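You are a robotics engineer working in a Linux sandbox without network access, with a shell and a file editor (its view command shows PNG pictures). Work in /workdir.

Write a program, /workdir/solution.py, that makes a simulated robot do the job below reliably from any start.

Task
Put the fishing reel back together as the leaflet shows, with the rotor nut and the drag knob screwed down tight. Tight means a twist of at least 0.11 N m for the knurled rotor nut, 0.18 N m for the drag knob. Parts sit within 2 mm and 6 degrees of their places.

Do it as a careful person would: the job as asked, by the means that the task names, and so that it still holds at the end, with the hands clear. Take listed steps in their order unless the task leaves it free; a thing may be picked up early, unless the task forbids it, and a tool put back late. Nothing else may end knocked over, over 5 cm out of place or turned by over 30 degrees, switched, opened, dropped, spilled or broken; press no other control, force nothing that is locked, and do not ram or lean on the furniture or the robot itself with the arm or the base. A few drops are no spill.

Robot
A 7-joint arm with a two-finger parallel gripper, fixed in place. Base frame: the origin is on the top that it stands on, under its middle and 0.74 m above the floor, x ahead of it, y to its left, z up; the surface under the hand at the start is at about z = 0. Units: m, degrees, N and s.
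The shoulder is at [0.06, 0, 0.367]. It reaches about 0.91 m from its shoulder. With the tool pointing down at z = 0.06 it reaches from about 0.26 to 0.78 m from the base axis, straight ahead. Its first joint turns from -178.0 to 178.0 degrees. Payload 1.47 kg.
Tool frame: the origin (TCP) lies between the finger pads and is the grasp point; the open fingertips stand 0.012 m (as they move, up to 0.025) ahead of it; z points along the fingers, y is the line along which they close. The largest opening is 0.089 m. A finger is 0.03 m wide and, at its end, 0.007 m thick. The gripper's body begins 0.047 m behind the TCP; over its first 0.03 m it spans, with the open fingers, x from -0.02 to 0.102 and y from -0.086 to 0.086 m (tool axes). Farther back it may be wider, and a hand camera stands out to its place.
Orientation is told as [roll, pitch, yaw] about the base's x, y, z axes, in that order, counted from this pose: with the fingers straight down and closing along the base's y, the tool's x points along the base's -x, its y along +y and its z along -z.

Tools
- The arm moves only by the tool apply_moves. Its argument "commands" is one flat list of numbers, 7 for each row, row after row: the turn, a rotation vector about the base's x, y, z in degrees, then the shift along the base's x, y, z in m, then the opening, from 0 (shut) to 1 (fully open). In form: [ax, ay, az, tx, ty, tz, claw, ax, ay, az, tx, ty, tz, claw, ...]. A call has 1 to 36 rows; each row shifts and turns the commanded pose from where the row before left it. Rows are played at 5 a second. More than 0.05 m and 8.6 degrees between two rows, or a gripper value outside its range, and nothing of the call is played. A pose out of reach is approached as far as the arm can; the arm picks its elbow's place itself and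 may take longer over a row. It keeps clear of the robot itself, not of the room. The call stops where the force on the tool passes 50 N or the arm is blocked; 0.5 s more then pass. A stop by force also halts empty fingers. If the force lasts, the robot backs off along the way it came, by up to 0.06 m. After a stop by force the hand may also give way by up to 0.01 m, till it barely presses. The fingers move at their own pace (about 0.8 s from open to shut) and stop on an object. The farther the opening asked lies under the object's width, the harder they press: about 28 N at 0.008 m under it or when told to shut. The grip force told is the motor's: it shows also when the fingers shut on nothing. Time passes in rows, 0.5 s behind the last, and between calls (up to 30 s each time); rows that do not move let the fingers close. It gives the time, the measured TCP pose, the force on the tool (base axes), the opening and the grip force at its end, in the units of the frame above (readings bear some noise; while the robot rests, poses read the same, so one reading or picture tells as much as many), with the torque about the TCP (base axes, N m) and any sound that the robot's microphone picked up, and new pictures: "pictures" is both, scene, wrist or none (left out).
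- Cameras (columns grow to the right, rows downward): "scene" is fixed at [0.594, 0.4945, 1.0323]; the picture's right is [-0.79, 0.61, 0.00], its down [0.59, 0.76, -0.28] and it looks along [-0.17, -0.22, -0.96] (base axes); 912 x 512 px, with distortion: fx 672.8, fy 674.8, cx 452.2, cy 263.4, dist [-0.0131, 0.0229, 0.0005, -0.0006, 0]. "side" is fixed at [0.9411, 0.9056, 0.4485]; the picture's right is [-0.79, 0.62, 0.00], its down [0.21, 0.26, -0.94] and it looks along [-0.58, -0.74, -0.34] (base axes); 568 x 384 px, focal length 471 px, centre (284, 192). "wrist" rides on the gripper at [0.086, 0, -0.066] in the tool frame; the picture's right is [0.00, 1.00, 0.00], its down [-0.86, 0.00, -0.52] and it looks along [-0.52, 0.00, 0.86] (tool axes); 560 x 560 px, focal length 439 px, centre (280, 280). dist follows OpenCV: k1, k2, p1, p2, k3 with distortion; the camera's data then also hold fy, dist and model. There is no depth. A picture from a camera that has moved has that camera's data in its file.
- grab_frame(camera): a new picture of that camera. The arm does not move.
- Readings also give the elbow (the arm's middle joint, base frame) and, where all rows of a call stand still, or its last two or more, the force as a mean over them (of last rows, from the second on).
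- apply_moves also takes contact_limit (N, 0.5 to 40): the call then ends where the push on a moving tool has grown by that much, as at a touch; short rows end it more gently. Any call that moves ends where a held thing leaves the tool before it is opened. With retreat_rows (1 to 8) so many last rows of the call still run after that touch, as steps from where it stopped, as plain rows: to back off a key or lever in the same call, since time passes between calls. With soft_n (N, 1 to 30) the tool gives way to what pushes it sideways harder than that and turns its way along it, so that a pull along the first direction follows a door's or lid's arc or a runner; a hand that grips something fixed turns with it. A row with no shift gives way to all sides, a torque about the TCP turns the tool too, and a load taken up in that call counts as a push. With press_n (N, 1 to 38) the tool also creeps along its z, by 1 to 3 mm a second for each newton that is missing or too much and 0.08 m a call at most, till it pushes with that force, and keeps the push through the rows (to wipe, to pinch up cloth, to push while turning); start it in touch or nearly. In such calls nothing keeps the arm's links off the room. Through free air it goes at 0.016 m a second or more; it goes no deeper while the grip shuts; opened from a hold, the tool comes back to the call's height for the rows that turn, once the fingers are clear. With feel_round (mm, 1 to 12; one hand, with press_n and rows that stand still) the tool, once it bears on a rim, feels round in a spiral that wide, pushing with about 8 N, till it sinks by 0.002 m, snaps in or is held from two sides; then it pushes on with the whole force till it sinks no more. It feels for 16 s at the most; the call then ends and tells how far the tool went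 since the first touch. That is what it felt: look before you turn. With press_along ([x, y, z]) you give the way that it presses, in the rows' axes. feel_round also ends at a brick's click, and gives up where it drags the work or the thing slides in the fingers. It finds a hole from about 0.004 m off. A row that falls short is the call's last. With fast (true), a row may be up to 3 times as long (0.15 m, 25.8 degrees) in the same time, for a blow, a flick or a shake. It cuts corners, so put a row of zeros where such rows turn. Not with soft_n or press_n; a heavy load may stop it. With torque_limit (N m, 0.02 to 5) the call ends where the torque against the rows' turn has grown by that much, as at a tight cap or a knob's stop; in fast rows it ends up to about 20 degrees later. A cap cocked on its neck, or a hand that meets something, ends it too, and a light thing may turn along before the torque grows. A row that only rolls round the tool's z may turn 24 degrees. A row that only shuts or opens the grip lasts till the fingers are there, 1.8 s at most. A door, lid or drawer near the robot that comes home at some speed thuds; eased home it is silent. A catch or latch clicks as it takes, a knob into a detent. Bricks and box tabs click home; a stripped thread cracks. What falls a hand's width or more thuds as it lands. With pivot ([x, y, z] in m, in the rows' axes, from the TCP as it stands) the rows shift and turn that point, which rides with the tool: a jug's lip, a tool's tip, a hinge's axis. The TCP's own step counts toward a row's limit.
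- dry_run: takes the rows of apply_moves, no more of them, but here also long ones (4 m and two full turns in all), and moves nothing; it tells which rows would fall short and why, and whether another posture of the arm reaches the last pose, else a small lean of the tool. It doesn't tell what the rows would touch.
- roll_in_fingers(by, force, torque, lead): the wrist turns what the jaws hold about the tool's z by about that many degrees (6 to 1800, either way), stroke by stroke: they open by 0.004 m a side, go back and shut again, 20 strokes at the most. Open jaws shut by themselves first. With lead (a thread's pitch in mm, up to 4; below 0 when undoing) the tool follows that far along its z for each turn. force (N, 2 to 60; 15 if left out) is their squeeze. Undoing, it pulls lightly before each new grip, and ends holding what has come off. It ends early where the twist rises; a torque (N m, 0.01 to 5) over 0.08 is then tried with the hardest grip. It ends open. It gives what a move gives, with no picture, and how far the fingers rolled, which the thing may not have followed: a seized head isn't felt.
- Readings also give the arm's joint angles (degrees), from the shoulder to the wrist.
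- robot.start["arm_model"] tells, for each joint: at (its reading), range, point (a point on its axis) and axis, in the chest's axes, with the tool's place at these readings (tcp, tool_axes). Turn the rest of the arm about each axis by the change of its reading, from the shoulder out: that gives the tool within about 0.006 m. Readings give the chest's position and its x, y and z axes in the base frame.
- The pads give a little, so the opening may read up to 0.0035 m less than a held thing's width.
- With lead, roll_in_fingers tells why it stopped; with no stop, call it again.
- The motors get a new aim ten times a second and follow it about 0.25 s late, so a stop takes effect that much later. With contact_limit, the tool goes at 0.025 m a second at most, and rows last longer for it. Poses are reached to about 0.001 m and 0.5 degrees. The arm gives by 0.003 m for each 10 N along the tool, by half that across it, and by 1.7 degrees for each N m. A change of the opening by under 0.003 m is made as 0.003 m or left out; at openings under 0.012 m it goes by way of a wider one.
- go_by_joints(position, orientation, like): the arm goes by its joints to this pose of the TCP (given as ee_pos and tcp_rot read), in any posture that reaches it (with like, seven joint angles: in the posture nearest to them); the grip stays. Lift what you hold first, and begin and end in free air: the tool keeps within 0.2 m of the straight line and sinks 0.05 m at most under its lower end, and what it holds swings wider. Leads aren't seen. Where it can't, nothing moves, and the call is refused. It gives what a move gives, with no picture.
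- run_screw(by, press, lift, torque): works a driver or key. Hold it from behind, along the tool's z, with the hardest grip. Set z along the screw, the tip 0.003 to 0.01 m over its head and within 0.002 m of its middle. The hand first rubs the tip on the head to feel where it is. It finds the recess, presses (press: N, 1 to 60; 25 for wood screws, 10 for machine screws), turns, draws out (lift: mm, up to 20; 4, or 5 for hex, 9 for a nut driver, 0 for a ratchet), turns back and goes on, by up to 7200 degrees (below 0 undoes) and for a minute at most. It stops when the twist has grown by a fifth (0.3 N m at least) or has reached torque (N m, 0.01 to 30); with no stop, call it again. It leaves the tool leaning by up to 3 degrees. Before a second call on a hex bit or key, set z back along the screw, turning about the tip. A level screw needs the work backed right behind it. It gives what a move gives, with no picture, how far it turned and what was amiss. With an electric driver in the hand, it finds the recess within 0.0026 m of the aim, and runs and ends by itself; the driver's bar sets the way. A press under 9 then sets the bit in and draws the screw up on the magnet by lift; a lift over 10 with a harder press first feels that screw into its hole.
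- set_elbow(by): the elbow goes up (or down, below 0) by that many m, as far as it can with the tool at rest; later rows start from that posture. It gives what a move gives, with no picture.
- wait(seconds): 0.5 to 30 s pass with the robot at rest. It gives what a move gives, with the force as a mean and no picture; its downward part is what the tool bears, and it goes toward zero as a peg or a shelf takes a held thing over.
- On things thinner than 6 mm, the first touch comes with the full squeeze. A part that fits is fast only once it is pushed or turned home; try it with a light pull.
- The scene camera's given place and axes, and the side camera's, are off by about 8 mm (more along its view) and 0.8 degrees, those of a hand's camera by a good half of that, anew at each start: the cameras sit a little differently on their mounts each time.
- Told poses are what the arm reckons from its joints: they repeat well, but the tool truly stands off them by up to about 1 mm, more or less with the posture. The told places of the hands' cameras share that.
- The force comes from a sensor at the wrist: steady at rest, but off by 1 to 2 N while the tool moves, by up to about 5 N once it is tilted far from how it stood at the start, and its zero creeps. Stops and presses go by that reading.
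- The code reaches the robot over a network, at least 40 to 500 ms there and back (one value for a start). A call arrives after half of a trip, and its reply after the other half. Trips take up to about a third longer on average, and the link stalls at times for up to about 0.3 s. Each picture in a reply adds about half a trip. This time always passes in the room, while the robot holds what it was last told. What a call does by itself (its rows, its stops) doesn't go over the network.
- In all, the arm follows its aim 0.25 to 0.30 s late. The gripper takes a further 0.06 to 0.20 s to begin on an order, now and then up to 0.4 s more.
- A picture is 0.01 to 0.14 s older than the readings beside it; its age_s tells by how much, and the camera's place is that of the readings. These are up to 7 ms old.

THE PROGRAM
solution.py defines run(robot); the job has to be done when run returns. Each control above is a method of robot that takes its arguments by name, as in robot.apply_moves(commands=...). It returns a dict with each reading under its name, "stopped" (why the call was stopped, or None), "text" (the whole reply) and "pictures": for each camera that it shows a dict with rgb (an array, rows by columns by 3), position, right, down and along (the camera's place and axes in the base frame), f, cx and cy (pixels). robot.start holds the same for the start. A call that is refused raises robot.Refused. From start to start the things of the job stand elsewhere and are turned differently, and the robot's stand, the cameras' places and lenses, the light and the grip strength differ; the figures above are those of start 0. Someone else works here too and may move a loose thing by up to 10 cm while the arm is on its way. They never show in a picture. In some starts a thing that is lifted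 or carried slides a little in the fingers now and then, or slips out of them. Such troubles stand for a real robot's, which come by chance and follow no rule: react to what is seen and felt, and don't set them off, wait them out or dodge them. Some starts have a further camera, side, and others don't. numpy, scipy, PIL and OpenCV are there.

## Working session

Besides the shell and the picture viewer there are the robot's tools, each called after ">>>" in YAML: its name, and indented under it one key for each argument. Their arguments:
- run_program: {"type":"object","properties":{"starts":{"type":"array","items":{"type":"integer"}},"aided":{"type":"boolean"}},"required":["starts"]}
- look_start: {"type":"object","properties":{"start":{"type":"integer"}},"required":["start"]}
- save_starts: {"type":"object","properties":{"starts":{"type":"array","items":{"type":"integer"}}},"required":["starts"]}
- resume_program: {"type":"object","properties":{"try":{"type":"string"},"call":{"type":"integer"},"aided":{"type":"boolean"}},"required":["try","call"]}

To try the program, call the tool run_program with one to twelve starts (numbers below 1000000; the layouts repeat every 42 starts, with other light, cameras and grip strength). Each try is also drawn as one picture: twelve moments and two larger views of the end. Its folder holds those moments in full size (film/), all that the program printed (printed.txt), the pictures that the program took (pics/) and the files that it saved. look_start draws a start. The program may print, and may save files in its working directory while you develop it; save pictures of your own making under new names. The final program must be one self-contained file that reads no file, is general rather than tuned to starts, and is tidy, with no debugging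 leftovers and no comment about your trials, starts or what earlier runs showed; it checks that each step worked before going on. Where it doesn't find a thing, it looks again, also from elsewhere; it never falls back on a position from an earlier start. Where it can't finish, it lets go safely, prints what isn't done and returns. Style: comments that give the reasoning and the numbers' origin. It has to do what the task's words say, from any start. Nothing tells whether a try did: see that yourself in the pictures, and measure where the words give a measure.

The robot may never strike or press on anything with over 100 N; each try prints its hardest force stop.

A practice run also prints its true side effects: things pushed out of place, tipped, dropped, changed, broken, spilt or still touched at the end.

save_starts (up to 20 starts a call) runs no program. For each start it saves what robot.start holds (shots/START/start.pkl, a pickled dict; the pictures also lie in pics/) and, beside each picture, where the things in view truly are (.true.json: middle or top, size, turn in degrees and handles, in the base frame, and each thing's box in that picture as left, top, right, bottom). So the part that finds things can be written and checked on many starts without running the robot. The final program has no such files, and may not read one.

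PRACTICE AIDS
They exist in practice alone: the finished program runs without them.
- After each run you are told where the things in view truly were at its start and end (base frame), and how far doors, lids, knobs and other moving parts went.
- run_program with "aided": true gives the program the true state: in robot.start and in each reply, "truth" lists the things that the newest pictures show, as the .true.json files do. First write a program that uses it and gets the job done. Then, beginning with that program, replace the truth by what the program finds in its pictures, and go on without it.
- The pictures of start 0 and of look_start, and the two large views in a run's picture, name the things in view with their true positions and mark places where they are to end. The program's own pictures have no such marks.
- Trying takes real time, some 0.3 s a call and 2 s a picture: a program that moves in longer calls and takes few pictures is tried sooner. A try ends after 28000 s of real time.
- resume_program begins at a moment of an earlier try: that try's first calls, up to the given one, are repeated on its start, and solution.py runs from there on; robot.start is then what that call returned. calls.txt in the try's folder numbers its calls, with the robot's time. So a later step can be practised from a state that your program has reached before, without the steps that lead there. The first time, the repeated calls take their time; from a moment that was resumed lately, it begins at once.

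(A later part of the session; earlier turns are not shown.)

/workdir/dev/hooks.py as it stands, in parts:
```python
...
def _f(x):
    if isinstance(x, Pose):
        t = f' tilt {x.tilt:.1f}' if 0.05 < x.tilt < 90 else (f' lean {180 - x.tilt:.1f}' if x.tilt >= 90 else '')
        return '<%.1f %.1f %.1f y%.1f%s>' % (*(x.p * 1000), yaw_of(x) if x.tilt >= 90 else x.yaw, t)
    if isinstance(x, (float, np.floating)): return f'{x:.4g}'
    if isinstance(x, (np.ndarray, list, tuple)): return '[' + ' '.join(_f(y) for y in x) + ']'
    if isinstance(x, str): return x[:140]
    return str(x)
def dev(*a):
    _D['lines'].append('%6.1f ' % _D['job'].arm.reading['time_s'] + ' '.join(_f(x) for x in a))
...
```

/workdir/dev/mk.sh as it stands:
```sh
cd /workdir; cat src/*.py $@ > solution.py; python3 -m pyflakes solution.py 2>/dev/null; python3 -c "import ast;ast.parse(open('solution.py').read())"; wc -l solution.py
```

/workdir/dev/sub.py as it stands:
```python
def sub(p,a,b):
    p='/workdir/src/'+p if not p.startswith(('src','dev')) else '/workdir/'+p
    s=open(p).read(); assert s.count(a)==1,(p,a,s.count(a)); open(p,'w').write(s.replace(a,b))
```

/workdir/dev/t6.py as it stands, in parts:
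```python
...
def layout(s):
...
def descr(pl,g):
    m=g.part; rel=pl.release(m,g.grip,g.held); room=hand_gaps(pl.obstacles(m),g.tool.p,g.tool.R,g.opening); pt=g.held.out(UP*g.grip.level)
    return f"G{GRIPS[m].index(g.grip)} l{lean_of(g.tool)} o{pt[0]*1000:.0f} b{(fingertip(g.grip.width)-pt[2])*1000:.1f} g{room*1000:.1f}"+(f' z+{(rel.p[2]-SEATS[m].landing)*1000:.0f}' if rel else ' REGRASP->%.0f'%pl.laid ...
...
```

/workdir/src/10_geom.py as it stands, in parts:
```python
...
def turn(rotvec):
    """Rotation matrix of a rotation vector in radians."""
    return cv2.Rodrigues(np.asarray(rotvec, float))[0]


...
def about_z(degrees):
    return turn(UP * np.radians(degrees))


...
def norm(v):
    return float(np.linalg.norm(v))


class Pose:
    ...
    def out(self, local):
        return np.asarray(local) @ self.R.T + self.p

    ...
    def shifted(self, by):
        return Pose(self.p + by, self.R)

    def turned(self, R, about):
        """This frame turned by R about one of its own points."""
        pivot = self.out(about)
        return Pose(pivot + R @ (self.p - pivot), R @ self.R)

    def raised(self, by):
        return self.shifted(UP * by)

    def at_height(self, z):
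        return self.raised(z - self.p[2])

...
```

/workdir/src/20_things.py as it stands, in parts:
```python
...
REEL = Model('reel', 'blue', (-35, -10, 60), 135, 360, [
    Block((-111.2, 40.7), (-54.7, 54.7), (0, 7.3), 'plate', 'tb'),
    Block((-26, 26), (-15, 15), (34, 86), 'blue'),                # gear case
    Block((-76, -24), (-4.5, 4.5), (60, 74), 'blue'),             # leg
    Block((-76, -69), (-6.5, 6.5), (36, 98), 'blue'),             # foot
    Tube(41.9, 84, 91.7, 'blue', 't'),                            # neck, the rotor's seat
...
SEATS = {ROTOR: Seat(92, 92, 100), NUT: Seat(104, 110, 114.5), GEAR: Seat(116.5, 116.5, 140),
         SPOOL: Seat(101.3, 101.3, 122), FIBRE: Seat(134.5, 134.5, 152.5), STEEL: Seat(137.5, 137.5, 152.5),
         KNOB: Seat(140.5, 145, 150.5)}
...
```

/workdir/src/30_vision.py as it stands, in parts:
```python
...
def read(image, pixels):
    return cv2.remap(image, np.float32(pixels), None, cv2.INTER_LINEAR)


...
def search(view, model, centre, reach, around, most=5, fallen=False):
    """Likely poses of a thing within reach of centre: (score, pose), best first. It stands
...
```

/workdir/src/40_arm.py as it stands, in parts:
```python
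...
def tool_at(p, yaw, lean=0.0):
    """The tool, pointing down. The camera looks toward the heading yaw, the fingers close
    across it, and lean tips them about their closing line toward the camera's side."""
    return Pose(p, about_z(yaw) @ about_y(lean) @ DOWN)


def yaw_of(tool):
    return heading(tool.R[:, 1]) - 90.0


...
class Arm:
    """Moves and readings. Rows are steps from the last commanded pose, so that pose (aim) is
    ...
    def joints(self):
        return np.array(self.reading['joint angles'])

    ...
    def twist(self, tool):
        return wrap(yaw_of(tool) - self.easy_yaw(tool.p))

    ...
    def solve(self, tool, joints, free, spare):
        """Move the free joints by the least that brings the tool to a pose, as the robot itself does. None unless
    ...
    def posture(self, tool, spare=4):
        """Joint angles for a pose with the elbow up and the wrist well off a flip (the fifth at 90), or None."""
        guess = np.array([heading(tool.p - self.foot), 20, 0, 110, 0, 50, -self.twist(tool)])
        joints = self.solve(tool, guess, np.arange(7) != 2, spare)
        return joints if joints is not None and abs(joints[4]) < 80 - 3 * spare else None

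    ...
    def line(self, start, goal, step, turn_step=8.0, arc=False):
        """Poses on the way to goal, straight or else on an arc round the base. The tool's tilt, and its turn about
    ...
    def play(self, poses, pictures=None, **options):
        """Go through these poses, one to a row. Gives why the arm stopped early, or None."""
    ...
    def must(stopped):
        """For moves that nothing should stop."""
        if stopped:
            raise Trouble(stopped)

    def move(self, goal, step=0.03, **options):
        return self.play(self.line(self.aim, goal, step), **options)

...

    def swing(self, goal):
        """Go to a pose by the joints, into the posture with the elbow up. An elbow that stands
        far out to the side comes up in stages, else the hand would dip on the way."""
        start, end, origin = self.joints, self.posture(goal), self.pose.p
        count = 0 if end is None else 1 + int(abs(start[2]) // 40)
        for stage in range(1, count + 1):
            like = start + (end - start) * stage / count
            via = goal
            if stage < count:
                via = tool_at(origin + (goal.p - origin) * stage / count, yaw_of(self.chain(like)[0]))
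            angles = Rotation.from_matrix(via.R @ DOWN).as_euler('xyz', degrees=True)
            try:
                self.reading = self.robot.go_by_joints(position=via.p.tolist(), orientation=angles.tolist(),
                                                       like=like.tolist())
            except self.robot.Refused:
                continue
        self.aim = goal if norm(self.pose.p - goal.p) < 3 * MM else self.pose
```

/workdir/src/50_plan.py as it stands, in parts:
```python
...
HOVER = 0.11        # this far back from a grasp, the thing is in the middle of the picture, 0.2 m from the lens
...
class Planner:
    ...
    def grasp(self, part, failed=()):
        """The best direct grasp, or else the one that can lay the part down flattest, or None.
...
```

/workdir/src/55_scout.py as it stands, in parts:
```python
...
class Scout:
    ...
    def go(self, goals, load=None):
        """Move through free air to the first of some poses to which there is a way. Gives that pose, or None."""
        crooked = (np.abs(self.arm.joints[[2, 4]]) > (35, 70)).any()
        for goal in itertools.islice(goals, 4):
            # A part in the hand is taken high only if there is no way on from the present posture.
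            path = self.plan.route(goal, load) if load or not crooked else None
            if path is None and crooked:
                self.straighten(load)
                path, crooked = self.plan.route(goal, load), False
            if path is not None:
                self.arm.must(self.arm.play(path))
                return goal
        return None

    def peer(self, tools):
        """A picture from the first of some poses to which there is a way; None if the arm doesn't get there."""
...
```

```bash
cd /workdir && cat > dev/lab5.py <<'EOF'

def run(robot):
    arm = Arm(robot); arm.opening = 0.0085
    def show(t): print(t, _f(arm.pose), np.round(arm.joints), arm.reading['elbow'], arm.width, arm.reading['time_s'], arm.reading.get('stopped'))
    show('start')
    print('nominal', arm.posture(arm.pose))
    g = tool_at((0.25, 0.31, 0.32), -180)
    try:
        pass
    except robot.Refused as e:
        print('refused', e)
    for k in range(3):
        arm.reading = robot.set_elbow(by=0.3)
        show('elbow')
    print(arm.reading['text'][:900])
    for z in (0.06, 0.04, 0.03, 0.05, 0.08, 0.11, 0.14):
        arm.move(arm.aim.at_height(z), 0.005); show('z')
    arm.reading = robot.set_elbow(by=0.3); show('elbow')
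EOF
sh dev/mk.sh dev/hooks.py dev/lab5.py; python3 - <<'EOF'
import glob,re,numpy as np
for f in sorted(glob.glob('/workdir/runs/0[34][0139]_*/log.txt')):
    L=open(f).read().split('\n'); last=None
    for i,l in enumerate(L):
        if ' LOOK ' in l: last=l
        if ' down ' in l and 'set down' not in l and '!!!' not in l:
            m=re.search(r'<(\S+) (\S+) (\S+) y(\S+) lean (\S+)>',l)
            if not m: continue
            x,y=float(m[1])-60,float(m[2]); r=np.hypot(x,y)
            if r<270:
                nx=next((k for k in L[i:] if ' LOOK ' in k),'')
                print(f.split('/')[3][4:],l.split()[2],f'r{r:.0f} az{np.degrees(np.arctan2(y,x)):.0f} y{m[4]} l{m[5]}',last[last.index('['):],'->',nx[nx.find('['):])
EOF
```

```text
1966 solution.py
start177 rotor r269 az17 y-164.9 l0.1 [52 -17 -42 169 -26 27 20] -> [80 -3 -56 143 -4 39 -2]
start179 fibre r215 az12 y-238.8 l16.0 [30 -23 -41 170 -4 38 55] -> [60 28 -43 110 18 66 -17]
start179 steel r162 az12 y-224.1 l24.1 [37 -25 -56 168 -11 49 41] -> [158 -40 -126 100 -29 82 18]
start180 rotor r267 az-31 y83.4 l0.1 [-23 -17 -10 170 -6 28 69] -> [-21 4 2 132 -0 44 -77]
start180 drag r223 az0 y-173.9 l7.8 [-4 -15 6 169 1 34 -5] -> [-18 12 -0 124 -0 53 -4]
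start181 steel r241 az22 y-218.2 l0.1 [22 -24 1 175 1 30 60] -> [22 16 17 121 -7 43 6]
start182 steel r228 az31 y-80.2 l0.1 [46 -29 -21 176 -19 32 -57] -> [62 22 -48 122 22 46 -15]
start184 spool r201 az29 y-149.8 l8.0 [17 -24 15 172 10 40 -8] -> [-4 11 17 120 -4 58 2]
start194 rotor r248 az101 y-90.2 l8.2 [65 -13 38 164 16 36 -3] -> [30 13 18 123 -4 52 7]
start206 spool r212 az43 y-134.8 l8.0 [33 -21 13 170 7 39 -7] -> [12 10 3 120 -1 58 -3]
start212 drag r191 az-20 y-197.3 l8.0 [-4 -23 -19 174 -13 36 8] -> [36 16 -11 117 4 55 0]
start216 drag r234 az19 y-164.7 l0.3 [21 -22 -3 176 -2 25 5] -> [26 2 3 138 -0 40 -1]
start178 rotor r238 az40 y-174.2 l0.1 [66 -28 -36 174 -30 32 55] -> [111 25 -25 104 13 53 -112]
start185 drag r231 az-24 y-211.2 l0.2 [-21 -22 -5 177 -5 26 10] -> [2 4 8 135 -1 40 1]
start186 rotor r240 az8 y-164.9 l0.2 [14 -20 -8 175 -7 26 -2] -> [18 -2 -28 142 -1 39 4]
start190 rotor r183 az44 y-135.1 l8.3 [31 -26 18 176 13 38 -9] -> [19 21 35 115 -15 57 5]
start190 drag r252 az40 y-136.1 l0.2 [25 -18 19 172 14 25 -14] -> [15 15 37 124 -13 44 2]
start192 spool r211 az18 y-164.9 l8.1 [10 -21 9 170 6 39 -2] -> [-8 1 -3 132 -1 55 -7]
start192 drag r195 az-16 y-190.8 l7.9 [-10 -22 -6 174 -5 36 -0] -> [-5 4 -6 133 -1 50 -6]
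start193 fibre r252 az-33 y-219.6 l0.2 [-9 -24 -32 172 -24 31 23] -> [18 13 -26 126 9 42 -13]
start193 steel r239 az-45 y-219.6 l0.1 [-16 -29 -39 174 -33 34 16] -> [19 14 -28 126 9 42 -13]
start195 drag r253 az33 y-143.6 l0.2 [30 -17 3 173 2 24 -6] -> [24 -37 -31 168 1 37 -71]
start195 drag r262 az24 y49.2 l8.0 [-6 -23 41 174 48 23 120] -> [-41 9 6 128 -2 22 1]
start196 rotor r246 az-18 y-194.8 l0.2 [-36 -20 25 174 20 26 -16] -> [-54 8 47 135 -8 40 0]
start196 spool r181 az-17 y-194.7 l8.1 [-16 -29 -1 176 -1 41 -1] -> [-9 7 3 125 -1 56 -5]
start196 drag r265 az34 y-149.6 l0.3 [7 -16 34 170 21 26 -11] -> [-28 5 21 134 -3 41 -4]
start197 spool r223 az27 y-164.6 l8.0 [15 -18 12 168 8 38 4] -> [17 -4 16 138 -3 53 -23]
start199 steel r260 az18 y-187.2 l0.1 [-9 -22 34 170 24 31 9] -> [-16 18 53 127 -21 44 18]
start202 rotor r235 az61 y-180.1 l0.1 [37 -24 34 175 28 28 43] -> 
start203 click r191 az-63 y-240.0 l8.0 [-41 -25 -28 174 -20 38 12] -> [-12 21 -36 116 15 56 -11]
start204 rotor r235 az-22 y-194.9 l0.2 [-25 -22 5 176 4 26 -10] -> [-18 6 10 134 -2 40 0]
start207 steel r251 az-63 y84.2 l0.1 [-46 -22 -22 172 -16 30 44] -> [-16 11 -4 128 1 41 -8]
start208 rotor r221 az24 y-149.8 l7.9 [54 -18 -34 168 -19 36 8] -> [68 6 -28 132 3 50 -4]
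start209 rotor r246 az24 y-190.7 l0.2 [40 -23 -22 173 -17 30 47] -> [44 1 -46 136 2 44 -106]
start209 fibre r251 az-23 y-227.5 l0.1 [-19 -22 -6 173 -5 29 28] -> [-7 4 5 137 -1 39 0]
start209 steel r229 az-34 y-227.5 l0.0 [-30 -28 -7 177 -6 31 17] -> [-10 5 8 135 -2 39 1]
start202 rotor r236 az61 y-179.8 l0.1 [37 -24 34 175 28 29 43] -> 
start211 drag r212 az-23 y-204.6 l8.0 [-14 -18 -12 170 -6 35 6] -> [-3 11 -18 126 5 52 1]
start213 rotor r180 az22 y-165.1 l8.0 [39 -28 -24 177 -18 38 17] -> [55 24 -47 116 20 57 -15]
start218 spool r198 az24 y-149.9 l7.7 [20 -25 6 173 3 39 -8] -> [-11 7 -14 124 2 56 -3]
start244 rotor r234 az62 y-180.1 l0.1 [39 -24 31 175 26 28 45] -> 
start286 rotor r236 az61 y-179.9 l0.0 [40 -23 29 175 25 28 45] -> [42 0 1 140 0 39 -1]
start328 rotor r235 az61 y-180.0 l0.1 [36 -24 34 175 29 29 42] -> 
start370 rotor r234 az62 y-179.9 l0.2 [43 -23 26 175 22 28 48] -> [40 -0 3 141 0 39 -1]
```

>>> resume_program:
  try: "041_start202"
  call: 33

```text
start 202: the program ran to its end; ended at 123 s after 11 calls; force stops 0; side effects: reel nut is still touched; picture: runs/042_start202/film.png
truly, at the start (base frame, m): reel rotor middle [0.308, 0.443, 0.021], turned -163.0 degrees; click gear middle [0.522, 0.256, 0.004], turned 82.0 degrees; reel spool middle [0.125, 0.284, 0.023], turned 87.0 degrees; fiber drag washer middle [0.567, 0.451, 0.02], turned -167.0 degrees; steel drag washer middle [0.617, 0.463, 0.02], turned -167.0 degrees; knurled rotor nut middle [0.165, 0.206, 0.006], turned 54.0 degrees; drag knob middle [0.377, 0.114, 0.011], turned -51.0 degrees
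truly, at the end (base frame, m): reel rotor middle [0.344, 0.279, 0.113], turned -136.0 degrees; click gear middle [0.522, 0.256, 0.004], turned 82.0 degrees; reel spool middle [0.125, 0.284, 0.023], turned 87.0 degrees; fiber drag washer middle [0.567, 0.451, 0.02], turned -167.0 degrees; steel drag washer middle [0.617, 0.463, 0.02], turned -167.0 degrees; knurled rotor nut middle [0.165, 0.206, 0.106], turned 54.0 degrees; drag knob middle [0.377, 0.114, 0.011], turned -51.0 degrees; leaflet middle [0.473, -0.05, 0.133], turned -128.0 degrees
start <173.2 205.8 81.6 y-179.8 lean 0.0> [ 119.   36.  -72.  157. -106.  -36.  159.] [0.0149, 0.1858, 0.595] 0.0209 105.8 None
nominal [ 6.11484263e+01 -1.18950627e+00  0.00000000e+00  1.75278568e+02
 -1.74925646e-02  5.90726058e+00  6.09732565e+01]
elbow <173.3 206.2 81.9 y-179.8 lean 0.0> [ 108.   25.  -61.  154. -120.  -26.  172.] [0.0579, 0.1548, 0.6212] 0.0209 107.2 None
elbow <173.2 205.9 81.8 y-179.8 lean 0.0> [ 108.   25.  -61.  154. -120.  -26.  172.] [0.0579, 0.1548, 0.6212] 0.0209 108.3 None
elbow <173.2 206.0 81.8 y-179.8 lean 0.0> [ 108.   25.  -61.  154. -120.  -26.  172.] [0.0579, 0.1548, 0.6212] 0.0209 109.4 None
time_s: 109.4
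ee_pos: [0.1732, 0.206, 0.0818]
tcp_rot: [0.0, 0.0, -179.8]
force: [-0.1, -0.2, 0.0]
torque: [0.03, -0.03, 0.0]
gripper_width: 0.0209
gripper_force: 19.8
joint angles: [107.9, 25.2, -61.1, 153.8, -119.9, -25.5, 171.6]
elbow: [0.0579, 0.1548, 0.6212]
out of reach, approached as far as the arm can: row 1
chest position: [-0.0, 0.0001, 0.367]
chest axes: [[1.0, 0.0, 0.0], [0.0, 1.0, 0.0], [0.0, 0.0, 1.0]]
z <173.2 205.9 60.4 y-179.8 lean 0.0> [ 102.   28.  -56.  156. -106.  -24.  157.] [0.0668, 0.1701, 0.6111] 0.0209 111.2 None
z <172.9 206.7 39.8 y-179.7 lean 0.1> [ 94.  29. -48. 159. -92. -21. 142.] [0.087, 0.176, 0.6049] 0.0209 113.0 None
z <173.1 206.3 30.4 y-179.9 lean 0.0> [ 93.  31. -46. 160. -82. -22. 133.] [0.088, 0.1852, 0.599] 0.0209 114.2 None
z <173.6 205.9 50.0 y-179.8 lean 0.0> [  96.   28.  -50.  157. -101.  -21.  151.] [0.0819, 0.1701, 0.6101] 0.0209 115.9 None
z <173.0 205.8 80.6 y-179.8 lean 0.0> [ 113.   29.  -67.  155. -112.  -29.  164.] [0.0419, 0.168, 0.612] 0.0209 118.2 None
z <173.0 206.6 110.4 y-179.8 lean 0.0> [ 126.   33.  -81.  154. -118.  -37.  170.] [0.0031, 0.1661, 0.608] 0.0209 120.3 None
z <173.5 206.2 127.1 y-179.8 lean 0.0> [ 131.   32.  -86.  154. -123.  -39.  175.] [-0.0042, 0.1549, 0.613] 0.0209 122.1 None
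elbow <173.3 206.1 127.0 y-179.8 lean 0.0> [ 131.   32.  -86.  154. -123.  -39.  175.] [-0.0042, 0.1549, 0.613] 0.0209 123.2 None
```

```bash
cd /workdir && cat > dev/lab5.py <<'EOF'

def run(robot):
    arm = Arm(robot)
    def show(t): print(t, _f(arm.pose), np.round(arm.joints), np.round(arm.reading['elbow'], 3), arm.width, arm.reading['time_s'], arm.reading.get('stopped'))
    show('start')
    if arm.width > 0.025:
        arm.opening = arm.width
        for by in (0.1, 0.1, 0.01):
            arm.reading = robot.set_elbow(by=by); show('elbow')
        for z in (0.08, 0.03, 0.08, 0.137):
            arm.move(arm.aim.at_height(z), 0.005); show('z')
        return
    arm.opening = 0.0085
    gbj = robot.go_by_joints
    class R:
        Refused = robot.Refused
        apply_moves = staticmethod(robot.apply_moves)
        def go_by_joints(self, **k):
            try: return gbj(**k)
            except robot.Refused as e:
                print('refused', e); raise
    arm.robot = R()
    for k in range(5):
        s = arm.move(arm.aim.at_height(0.32)); show('rise')
        if not s: break
        if k == 0: arm.swing(tool_at((0.233, 0.315, 0.32), -180)); show('swing')
        arm.move(arm.aim.turned(about_z(45 * np.sign(arm.joints[6])), (0, 0, 0))); show('unwind')
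    arm.swing(tool_at((0.233, 0.315, 0.32), yaw_of(arm.aim))); show('swing')
EOF
sh dev/mk.sh dev/hooks.py dev/lab5.py
```

```text
1976 solution.py
```

>>> resume_program:
  try: "041_start202"
  call: 33

```text
start 202: the program ran to its end; ended at 113 s after 10 calls; force stops 0; side effects: reel nut is still touched; picture: runs/043_start202/film.png
truly, at the start (base frame, m): reel rotor middle [0.308, 0.443, 0.021], turned -163.0 degrees; click gear middle [0.522, 0.256, 0.004], turned 82.0 degrees; reel spool middle [0.125, 0.284, 0.023], turned 87.0 degrees; fiber drag washer middle [0.567, 0.451, 0.02], turned -167.0 degrees; steel drag washer middle [0.617, 0.463, 0.02], turned -167.0 degrees; knurled rotor nut middle [0.165, 0.206, 0.006], turned 54.0 degrees; drag knob middle [0.377, 0.114, 0.011], turned -51.0 degrees
truly, at the end (base frame, m): reel rotor middle [0.344, 0.279, 0.113], turned -136.0 degrees; click gear middle [0.522, 0.256, 0.004], turned 82.0 degrees; reel spool middle [0.125, 0.284, 0.023], turned 87.0 degrees; fiber drag washer middle [0.567, 0.451, 0.02], turned -167.0 degrees; steel drag washer middle [0.617, 0.463, 0.02], turned -167.0 degrees; knurled rotor nut middle [0.167, 0.2, 0.299], turned 99.0 degrees; drag knob middle [0.377, 0.114, 0.011], turned -51.0 degrees
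start <173.2 205.8 81.6 y-179.8 lean 0.0> [ 119.   36.  -72.  157. -106.  -36.  159.] [0.015 0.186 0.595] 0.0209 105.8 None
rise <173.3 206.7 126.5 y-179.8 lean 0.1> [ 131.   33.  -86.  154. -122.  -39.  175.] [-0.005  0.156  0.612] 0.0209 107.1 None
refused it found no way there; nothing moved
refused it found no way there; nothing moved
refused it found no way there; nothing moved
swing <173.3 206.7 126.5 y-179.8 lean 0.1> [ 131.   33.  -86.  154. -122.  -39.  175.] [-0.005  0.156  0.612] 0.0209 107.1 None
unwind <173.5 206.6 126.9 y-134.8 lean 0.1> [ 129.   26.  -82.  152. -129.  -35.  137.] [0.015 0.14  0.626] 0.0209 109.8 None
rise <172.9 206.2 320.4 y-135.0 lean 0.1> [ 164.   35. -128.  137. -151.  -69.  155.] [-0.066  0.078  0.625] 0.0209 112.0 None
refused it found no way there; nothing moved
refused it found no way there; nothing moved
refused it found no way there; nothing moved
refused it found no way there; nothing moved
swing <172.9 206.2 320.4 y-135.0 lean 0.1> [ 164.   35. -128.  137. -151.  -69.  155.] [-0.066  0.078  0.625] 0.0209 112.0 None
```

>>> resume_program:
  try: "041_start202"
  call: 29

```text
start 202: the program ran to its end; ended at 111 s after 7 calls; force stops 0; side effects: none; picture: runs/044_start202/film.png
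truly, at the start (base frame, m): reel rotor middle [0.308, 0.443, 0.021], turned -163.0 degrees; click gear middle [0.522, 0.256, 0.004], turned 82.0 degrees; reel spool middle [0.125, 0.284, 0.023], turned 87.0 degrees; fiber drag washer middle [0.567, 0.451, 0.02], turned -167.0 degrees; steel drag washer middle [0.617, 0.463, 0.02], turned -167.0 degrees; knurled rotor nut middle [0.165, 0.206, 0.006], turned 54.0 degrees; drag knob middle [0.377, 0.114, 0.011], turned -51.0 degrees
truly, at the end (base frame, m): reel rotor middle [0.344, 0.279, 0.113], turned -136.0 degrees; click gear middle [0.522, 0.256, 0.004], turned 82.0 degrees; reel spool middle [0.125, 0.284, 0.023], turned 87.0 degrees; fiber drag washer middle [0.567, 0.451, 0.02], turned -167.0 degrees; steel drag washer middle [0.617, 0.463, 0.02], turned -167.0 degrees; knurled rotor nut middle [0.165, 0.206, 0.006], turned 54.0 degrees; drag knob middle [0.377, 0.114, 0.011], turned -51.0 degrees; leaflet middle [0.473, -0.05, 0.133], turned -128.0 degrees
start <172.8 206.0 137.4 y-179.8 lean 0.1> [ 37. -24.  34. 175.  28.  29.  43.] [-0.022 -0.025  0.652] 0.0305 94.6 None
elbow <172.9 206.2 136.7 y-179.8 lean 0.1> [ 54. -22.  10. 176.   8.  26.  56.] [ 0.017 -0.044  0.658] 0.0305 96.1 None
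elbow <173.1 206.4 136.8 y-179.8 lean 0.0> [ 54. -22.  10. 176.   9.  26.  56.] [ 0.017 -0.044  0.658] 0.0305 97.2 None
elbow <173.1 206.3 136.8 y-179.8 lean 0.0> [ 54. -22.  10. 176.   9.  26.  56.] [ 0.017 -0.044  0.658] 0.0305 98.3 None
z <172.6 206.4 80.1 y-179.8 lean 0.0> [ 49.  -0.  13. 175.   1.   5.  60.] [0.083 0.044 0.66 ] 0.0305 101.5 None
z <172.7 206.3 29.4 y-179.8 lean 0.1> [ 65.  19.  -7. 171. -12. -10.  70.] [0.128 0.129 0.627] 0.0305 104.5 None
z <172.4 206.8 79.3 y-179.8 lean 0.1> [ 50.  -0.  11. 175.   1.   5.  61.] [0.084 0.045 0.66 ] 0.0305 107.5 None
z <172.1 205.7 136.6 y-179.8 lean 0.1> [ 54. -22.  10. 176.   9.  26.  56.] [ 0.017 -0.044  0.658] 0.0305 110.8 None
```

```bash
cd /workdir; cat > dev/lab5.py <<'EOF'

def run(robot):
    arm = Arm(robot); arm.opening = arm.width
    def show(t): print(t, _f(arm.pose), np.round(arm.joints), np.round(arm.reading['elbow'], 3), arm.reading['time_s'], arm.reading.get('stopped'))
    arm.reading = robot.set_elbow(by=0.1); show('elbow'); print(arm.reading['text'][150:700])
    for g in (tool_at((0.30, 0.38, 0.25), -150), tool_at((0.5, 0.52, 0.2), -190, 16)):
        arm.move(arm.aim.at_height(0.25)); arm.move(g); show('there')
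        for k in range(7):
            arm.reading = robot.set_elbow(by=-0.02 - 0.004 * k); j = arm.joints[2]
            arm.reading = robot.set_elbow(by=0.1); show(f'{j:.0f}')
EOF
sh dev/mk.sh dev/hooks.py dev/lab5.py; sed -n 1,40p dev/t6.py; cat > dev/t15.py <<'EOF'
exec(open('/workdir/dev/t6.py').read().split("if __name__")[0])
a,P,pl=layout(34)
for j0 in ([37,-24,34,175,28,29,43],[40,-23,29,175,25,28,45],[43,-23,26,175,22,28,48],[54,-22,10,176,9,26,56]):
    j=np.array(j0,float); out=[]
    for z in list(range(137,26,-5))+list(range(27,83,5)):
        j=a.solve(tool_at((.173,.206,z/1000),-180),j,1,-1)
        if j is None: break
        if z in (137,82,27): out.append(j.round().astype(int))
    print(*out)
EOF
python3 dev/t15.py
```

```text
1958 solution.py
exec(open('/workdir/dev/lib.py').read())
R=pickle.load(open('dev/reels.pkl','rb')); R[27]=(np.array([.36885,-.12712,0]),47.5)
class Rb: pass
def lean_of(t): return round(np.degrees(np.arcsin(-(about_z(-yaw_of(t))@t.R[:,2])[0])))
def layout(s):
    rb=Rb(); rb.start=start(s); a=Arm(rb); T=truth(s); reel=upright(*R[s])
    if s!=27:
        v=View(rb.start['pictures']['scene']); d=[]
        for m in (ROTOR,SPOOL,GEAR,NUT,KNOB):
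            f=[p for sc,p in search(v,m,T[m].p,0.05,[],most=1) if sc>0.65]
            if f: d.append((T[m].p-f[0].p,1/(norm(T[m].p-reel.p)+0.02)**2))
        reel=reel.shifted(np.average([x for x,w in d],0,[w for x,w in d])*(1,1,0))
    P={STAND:Pose(),REEL:reel,LEAFLET:reel@Pose((-.22,0,0)),**T}; return a,P,Planner(a,P)
def descr(pl,g):
    m=g.part; rel=pl.release(m,g.grip,g.held); room=hand_gaps(pl.obstacles(m),g.tool.p,g.tool.R,g.opening); pt=g.held.out(UP*g.grip.level)
    return f"G{GRIPS[m].index(g.grip)} l{lean_of(g.tool)} o{pt[0]*1000:.0f} b{(fingertip(g.grip.width)-pt[2])*1000:.1f} g{room*1000:.1f}"+(f' z+{(rel.p[2]-SEATS[m].landing)*1000:.0f}' if rel else ' REGRASP->%.0f'%pl.laid_down(m,g.grip,g.held)[0][1].tilt)+(' UP' if g.way is UP else '')+(' feel' if g.feel else '')
if __name__=='__main__' and 't6' in sys.argv[0]:
  for s in (map(int,sys.argv[1:]) if len(sys.argv)>1 else range(42)):
    a,P,pl=layout(s); o=f'{s}:'; t0=time.time()
    for m in SEATS:
        g=pl.grasp(m); r=norm((P[m].p-a.foot)[:2])
        if g is None: o+=f' {m.name[:7]}!!(r={r:.2f})'
        elif lean_of(g.tool) or abs(g.held.p[0])>.001 or g.grip is not GRIPS[m][0] or not g.direct: o+=f' {m.name[-5:]}(r={r:.2f} {descr(pl,g)})'
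        P[m]=P[REEL].raised(SEATS[m].home)
    print(o,f'{time.time()-t0:.1f}s',flush=True)
[ 37 -24  34 175  28  29  43] [ 24  -2  41 175  11   6  54] [ 79  25 -32 165 -65 -14 114] [ 79  25 -32 165 -65 -14 114] [ 19  -2  46 175  11   6  54]
[ 40 -23  29 175  25  28  45] [ 29  -2  36 175   9   6  55] [ 75  23 -26 167 -52 -13 102] [ 75  23 -26 167 -52 -13 102] [ 23  -2  41 175  10   6  55]
[ 43 -23  26 175  22  27  47] [ 33  -2  31 175   8   6  56] [ 73  22 -22 168 -43 -12  95] [ 73  22 -22 168 -43 -12  95] [ 27  -2  37 175   9   6  56]
[ 54 -22  10 176   9  26  56] [ 50  -1  12 175   3   6  59] [ 66  20  -8 171 -15 -11  72] [ 66  20  -8 171 -15 -11  72] [ 46  -1  16 175   4   6  59]
```

>>> resume_program:
  try: "041_start202"
  call: 29

```text
start 202: the program ran to its end; ended at 147 s after 33 calls; force stops 0; side effects: none; picture: runs/045_start202/film.png
truly, at the start (base frame, m): reel rotor middle [0.308, 0.443, 0.021], turned -163.0 degrees; click gear middle [0.522, 0.256, 0.004], turned 82.0 degrees; reel spool middle [0.125, 0.284, 0.023], turned 87.0 degrees; fiber drag washer middle [0.567, 0.451, 0.02], turned -167.0 degrees; steel drag washer middle [0.617, 0.463, 0.02], turned -167.0 degrees; knurled rotor nut middle [0.165, 0.206, 0.006], turned 54.0 degrees; drag knob middle [0.377, 0.114, 0.011], turned -51.0 degrees
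truly, at the end (base frame, m): reel rotor middle [0.344, 0.279, 0.113], turned -136.0 degrees; click gear middle [0.522, 0.256, 0.004], turned 82.0 degrees; reel spool middle [0.125, 0.284, 0.023], turned 87.0 degrees; fiber drag washer middle [0.567, 0.451, 0.02], turned -167.0 degrees; steel drag washer middle [0.617, 0.463, 0.02], turned -167.0 degrees; knurled rotor nut middle [0.165, 0.206, 0.006], turned 54.0 degrees; drag knob middle [0.377, 0.114, 0.011], turned -51.0 degrees; washer rest middle [0.592, 0.457, 0.009], turned -167.0 degrees
elbow <172.8 206.0 136.6 y-179.8 lean 0.1> [ 53. -22.  12. 176.  10.  26.  55.] [ 0.014 -0.042  0.658] 96.1 None
pper_force: 0.2
joint angles: [52.8, -21.8, 12.0, 175.8, 10.2, 26.0, 54.6]
elbow: [0.0139, -0.042, 0.6581]
out of reach, approached as far as the arm can: row 1
chest position: [-0.0, 0.0001, 0.367]
chest axes: [[1.0, 0.0, 0.0], [0.0, 1.0, 0.0], [0.0, 0.0, 1.0]]
there <300.3 380.8 249.7 y-150.2 lean 0.2> [ 52.   2.   6. 128.  -0.  50.  28.] [0.095 0.053 0.658] 100.2 None
85 <299.4 380.7 249.2 y-150.2 lean 0.1> [  3.   3.  55. 128.  -3.  50.  30.] [0.104 0.046 0.658] 104.1 None
86 <299.7 380.5 249.3 y-150.2 lean 0.1> [-19.   9.  79. 128. -12.  51.  37.] [0.132 0.029 0.654] 107.0 None
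88 <299.7 380.5 249.3 y-150.2 lean 0.1> [-21.  12.  81. 128. -15.  51.  39.] [0.141 0.024 0.652] 109.8 None
89 <299.6 380.6 249.3 y-150.3 lean 0.1> [-19.   9.  78. 128. -11.  51.  36.] [0.13  0.03  0.655] 112.6 None
89 <299.7 380.5 249.3 y-150.3 lean 0.1> [-19.   9.  78. 128. -11.  51.  36.] [0.13  0.03  0.655] 115.5 None
89 <299.6 380.6 249.3 y-150.3 lean 0.1> [-19.   9.  78. 128. -11.  51.  37.] [0.131 0.03  0.655] 118.4 None
90 <299.5 380.5 249.2 y-150.2 lean 0.1> [-14.   6.  73. 128.  -8.  50.  34.] [0.119 0.037 0.657] 121.5 None
there <499.3 520.4 199.0 y-190.3 lean 15.9> [ 33.  49.  32.  74. -44.  62.  86.] [0.255 0.16  0.525] 125.2 None
46 <499.6 520.2 199.5 y-190.2 lean 15.9> [ 39.  46.  22.  76. -36.  58.  83.] [0.238 0.17  0.534] 127.9 None
43 <499.8 520.1 199.3 y-190.2 lean 16.0> [ 44.  45.  14.  76. -30.  56.  80.] [0.226 0.179 0.538] 130.8 None
43 <499.8 520.6 199.7 y-190.1 lean 16.0> [ 43.  45.  15.  76. -31.  56.  80.] [0.228 0.178 0.537] 133.9 None
47 <499.3 520.4 199.6 y-190.1 lean 16.0> [ 40.  46.  21.  76. -35.  58.  82.] [0.237 0.171 0.534] 136.9 None
50 <499.6 520.6 199.4 y-190.1 lean 16.0> [ 47.  45.  10.  76. -27.  55.  78.] [0.22  0.183 0.539] 140.1 None
50 <499.7 520.8 200.1 y-190.1 lean 16.0> [ 46.  45.  12.  76. -28.  55.  79.] [0.222 0.182 0.539] 143.4 None
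54 <499.9 520.7 200.2 y-190.1 lean 16.0> [ 40.  46.  21.  76. -35.  58.  82.] [0.237 0.171 0.534] 146.6 None
```

```bash
cd /workdir && cat > dev/t15.py <<'EOF'
exec(open('/workdir/dev/t6.py').read().split("if __name__")[0])
if len(sys.argv)>1:
    a,P,pl=layout(34)
    for z in (.027,.04):
      for lean in (0,8,16,24):
        print(z,lean,[(r,(lambda j: None if j is None else int(j[5]))(a.posture(tool_at((.06+r,0,z),180,lean)))) for r in (.16,.18,.2,.22,.24,.26,.28,.3,.33,.36,.4)])
def worst(a,g,off):
    h=g.tool.shifted(HOVER*g.way); j=a.posture(h)
    for k in np.linspace(0,off,6)[1:]:
        j=j.copy(); j[2]=k; j=a.solve(h,j,np.arange(7)!=2,-1)
        if j is None: return 999
    m=abs(j[4])
    for t in a.line(h,g.tool,.005):
        j=a.solve(t,j,1,-1)
        if j is None: return 999
        m=max(m,abs(j[4]))
    return int(m)
for s in range(42):
    a,P,pl=layout(s); o=''
    for m in SEATS:
        r=norm((P[m].p-a.foot)[:2])
        if r<.34:
            g=pl.grasp(m); j=a.posture(g.tool)
            w=[worst(a,g,x) for x in (-25,25)]
            if max(w)>=40 or not g.direct: o+=f' | {m.name[-5:]} r={r:.2f} {descr(pl,g)} tw{a.twist(g.tool):.0f} j5={j[4]:.0f} j6={j[5]:.0f} w{w}'
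        P[m]=P[REEL].raised(SEATS[m].home)
    if o: print(s,o,flush=True)
EOF
python3 dev/t15.py 1
```

```text
0.027 0 [(0.16, None), (0.18, None), (0.2, -17), (0.22, -13), (0.24, -10), (0.26, -7), (0.28, -4), (0.3, -2), (0.33, 1), (0.36, 5), (0.4, 9)]
0.027 8 [(0.16, None), (0.18, None), (0.2, None), (0.22, None), (0.24, -27), (0.26, -23), (0.28, -20), (0.3, -17), (0.33, -13), (0.36, -9), (0.4, -3)]
0.027 16 [(0.16, None), (0.18, None), (0.2, None), (0.22, None), (0.24, -47), (0.26, -42), (0.28, -38), (0.3, -34), (0.33, -29), (0.36, -24), (0.4, -18)]
0.027 24 [(0.16, None), (0.18, None), (0.2, None), (0.22, None), (0.24, -68), (0.26, -62), (0.28, -57), (0.3, -52), (0.33, -46), (0.36, -41), (0.4, -34)]
0.04 0 [(0.16, None), (0.18, None), (0.2, None), (0.22, -9), (0.24, -6), (0.26, -4), (0.28, -1), (0.3, 0), (0.33, 4), (0.36, 7), (0.4, 11)]
0.04 8 [(0.16, None), (0.18, None), (0.2, None), (0.22, None), (0.24, -23), (0.26, -20), (0.28, -17), (0.3, -14), (0.33, -10), (0.36, -6), (0.4, -1)]
0.04 16 [(0.16, None), (0.18, None), (0.2, None), (0.22, None), (0.24, None), (0.26, -39), (0.28, -35), (0.3, -31), (0.33, -26), (0.36, -22), (0.4, -16)]
0.04 24 [(0.16, None), (0.18, None), (0.2, None), (0.22, None), (0.24, None), (0.26, -60), (0.28, -54), (0.3, -50), (0.33, -44), (0.36, -38), (0.4, -32)]
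2  |  knob r=0.19 G0 l-8 o0 b4.5 g3.5 z+0 tw0 j5=0 j6=-2 w[40, 41]
3  | r nut r=0.18 G0 l-8 o0 b2.0 g2.7 z+0 tw5 j5=5 j6=-3 w[31, 58]
6  |  knob r=0.23 G0 l0 o0 b6.7 g3.4 z+0 tw-3 j5=0 j6=-12 w[43, 43]
8  | spool r=0.20 G0 l-8 o-0 b13.0 g19.2 z+12 tw6 j5=-33 j6=4 w[27, 44]
10  | rotor r=0.24 G0 l0 o0 b10.0 g24.9 z+0 tw-34 j5=-0 j6=-8 w[44, 44]
11  | asher r=0.21 G0 l-16 o-0 b2.0 g3.8 z+18 tw-71 j5=66 j6=17 w[71, 48] | asher r=0.16 G0 l-16 o11 b2.0 g4.9 z+12 tw-58 j5=68 j6=15 w[75, 55]
12  |  knob r=0.22 G0 l0 o-11 b6.7 g3.4 z+-0 tw4 j5=-0 j6=-12 w[43, 43]
13  | asher r=0.24 G0 l0 o0 b4.5 g5.6 z+13 tw-61 j5=-0 j6=-7 w[44, 44]
14  | asher r=0.23 G0 l0 o0 b4.5 g5.6 z+13 tw69 j5=0 j6=-8 w[45, 45]
17  |  knob r=0.22 G0 l0 o-8 b6.7 g3.4 z+0 tw-6 j5=0 j6=-12 w[43, 43]
18  | r nut r=0.24 G0 l0 o0 b4.5 g2.3 z+0 tw-6 j5=0 j6=-10 w[42, 42]
22  | r nut r=0.18 G0 l-8 o0 b2.0 g2.7 z+-0 tw-7 j5=-9 j6=-3 w[60, 26] |  knob r=0.25 G0 l0 o0 b6.7 g3.4 z+-0 tw2 j5=-0 j6=-9 w[40, 40]
24  |  knob r=0.19 G0 l-8 o-0 b4.5 g3.5 z+0 tw6 j5=9 j6=-1 w[29, 49]
25  | asher r=0.25 G0 l0 o0 b4.5 g5.6 z+16 tw-5 j5=0 j6=-5 w[41, 41] | asher r=0.24 G0 l0 o0 b4.5 g5.6 z+13 tw6 j5=0 j6=-7 w[44, 44]
27  |  knob r=0.25 G0 l0 o0 b6.7 g3.4 z+0 tw3 j5=0 j6=-9 w[40, 40]
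28  | r nut r=0.25 G0 l0 o0 b4.5 g2.3 z+0 tw2 j5=0 j6=-9 w[41, 41]
29  | spool r=0.22 G0 l0 o-8 b13.0 g5.6 z+11 tw-3 j5=0 j6=-8 w[45, 45]
34  | r nut r=0.23 G0 l0 o-11 b4.5 g2.3 z+0 tw-52 j5=0 j6=-11 w[43, 43]
35  |  gear r=0.19 G0 l-8 o-0 b0.3 g2.7 z+0 tw2 j5=3 j6=-2 w[36, 46]
36  | r nut r=0.24 G0 l0 o0 b4.5 g2.3 z+0 tw-6 j5=0 j6=-11 w[43, 44]
39  | asher r=0.25 G0 l0 o0 b4.5 g5.6 z+13 tw-33 j5=-0 j6=-5 w[41, 41]
41  | rotor r=0.25 G0 l0 o0 b10.0 g17.8 z+0 tw-34 j5=-0 j6=-7 w[43, 43] | asher r=0.25 G0 l0 o0 b4.5 g5.6 z+16 tw-24 j5=-0 j6=-5 w[42, 42] | asher r=0.22 G0 l0 o-8 b4.5 g5.6 z+13 tw-13 j5=-0 j6=-8 w[45, 45]
```

```bash
cd /workdir && cat > /tmp/e.py <<'EOF'
exec(open('dev/sub.py').read())
sub('40_arm.py', """    def swing(self, goal):
""", """    def raise_elbow(self):
        \"\"\"Near the base the wrist passes through its straight pose on the way down. With the elbow
        some 30 degrees to the side, it flips over there and leaves the last joint no room to turn.\"\"\"
        if 15 < abs(self.joints[2]) < 90:
            before = self.joints  #DEV
            self.reading = self.robot.set_elbow(by=0.1)
            dev('elbow', np.round(before), np.round(self.joints), self.reading['stopped'])  #DEV

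    def swing(self, goal):
""")
sub('55_scout.py', """                self.arm.must(self.arm.play(path))
                return goal
""", """                self.arm.must(self.arm.play(path))
                if load is None:
                    self.arm.raise_elbow()
                return goal
""")
EOF
python3 /tmp/e.py; sh dev/mk.sh dev/hooks.py; grep -n -A14 '===== steel' runs/039_start185/log.txt | cut -c1-190;  grep -A30 '===== fibre' runs/041_start218/log.txt | grep 'on shaft' | cut -c1-190; grep -B6 -A3 'has slipped' runs/041_start211/log.txt | cut -c1-190
```

```text
1958 solution.py
129: 430.4 ===== steel washer
130- 430.4 plan steel washer <764.7 264.3 18.0 y-6.7> <762.3 258.5 41.5 y-111.7 lean 16.0> 0 [-0.102 -0.2561 0.9613] True False
131- 437.3 LOOK 27 <750.8 229.9 147.1 y-111.6 lean 16.0> [5 59 18 62 -3 50 -54]
132- 437.3 notice washer rest 0.9235 <739.1 267.8 -0.0 y-7.8>
133- 437.3 notice steel washer 0.9652 <764.9 264.3 18.0 y-6.7>
134- 445.0 down steel washer None <762.5 258.6 41.9 y-111.5 lean 16.0> <762.6 258.4 41.5 y-111.7 lean 16.0> [-0.2 -0.3 0.3]
135- 447.0 gripped 0.0135 0.9 [0.3 -0.8 2.7]
136- 447.0 !!! TROUBLE the fingers missed the steel washer <763.3 257.9 43.5 y-111.6 lean 16.1> 0.0135
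137-   TEXT time_s: 447.0 | ee_pos: [0.7633, 0.2579, 0.0435] | tcp_rot: [0.2, 16.1, -111.5] | force: [0.3, -0.8, 2.7] | mean force: [0.27, -0.46, 2.15] | torque: [-0.01, -0.11, -0.03] | grip
138- 451.4 hunt steel washer [764.7 264.3 18] 0.32
139- 456.2 LOOK 28 <767.8 265.2 240.7 y-159.2 lean 20.1> [20 49 1 66 -1 45 0]
140- 456.2 notice washer rest 0.8532 <736.7 268.6 -0.0 y-7.8>
141- 461.9 LOOK 29 <771.2 256.6 120.7 y-159.7 lean 19.8> [19 60 1 67 -2 34 0]
142- 470.5 LOOK 30 <729.0 252.1 105.4 y10.2 lean 20.4> [1 57 27 80 -47 33 -141]
143- 470.5 examined steel washer 2 0.7645 <787.1 262.8 3.5 y-16.5 tilt 23.5> [787.6 262.7 4.859]
 403.2 on shaft fibre washer [0.66 0.46 0.42 0.38 0.34] 0.2143 0.6562 <456.0 -183.2 135.4 y-98.4>
 436.5 on shaft steel washer [0.85 0.67 0.46 0.49 0.37] 0.5914 0.8488 <456.3 -183.2 137.0 y-83.4>
 316.7 notice click gear 0.9031 <811.4 -207.1 0.0 y0.0>
 323.7 down click gear None <811.7 -206.8 31.9 y-194.9 lean 23.9> <811.5 -207.1 31.7 y-195.0 lean 24.0> [-1.2 0.6 1.1]
 325.4 gripped 0.0216 27 [-1.4 0.7 1.1]
 336.3 LOOK 19 <467.0 -155.3 198.8 y-159.3 lean 24.2> [-120 24 89 149 -17 17 -39]
 336.3 in hand click gear 0 -> [0.2 0.2 0.1] [0 -0 -0]
 341.3 slid click gear 5 stopped in row 11: the held thing left the tool; the commanded pose is now the measured one <466.8 -154.5 129.3 y35.7 tilt 0.3> <466.7 -155.1 116.6 y35.6> [-1.4 0.3 
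 341.3 !!! TROUBLE the click gear has slipped out <466.7 -154.6 161.5 y-159.3 lean 24.2> 0.008
   TEXT time_s: 341.3 | ee_pos: [0.4667, -0.1546, 0.1615] | tcp_rot: [-0.3, 24.2, -159.4] | force: [-1.4, 0.3, 1.5] | torque: [-0.1, -0.12, -0.04] | gripper_width: 0.008 | gripper_force: 0.1
 344.9 LOOK 20 <466.4 -154.9 209.9 y-159.3 lean 24.2> [-124 25 93 149 -17 19 -39]
 344.9 on shaft click gear [0.66 0.58 0.59 0.38 0.4] 0.7856 0.6561 <466.6 -155.2 117.3 y35.6>
```

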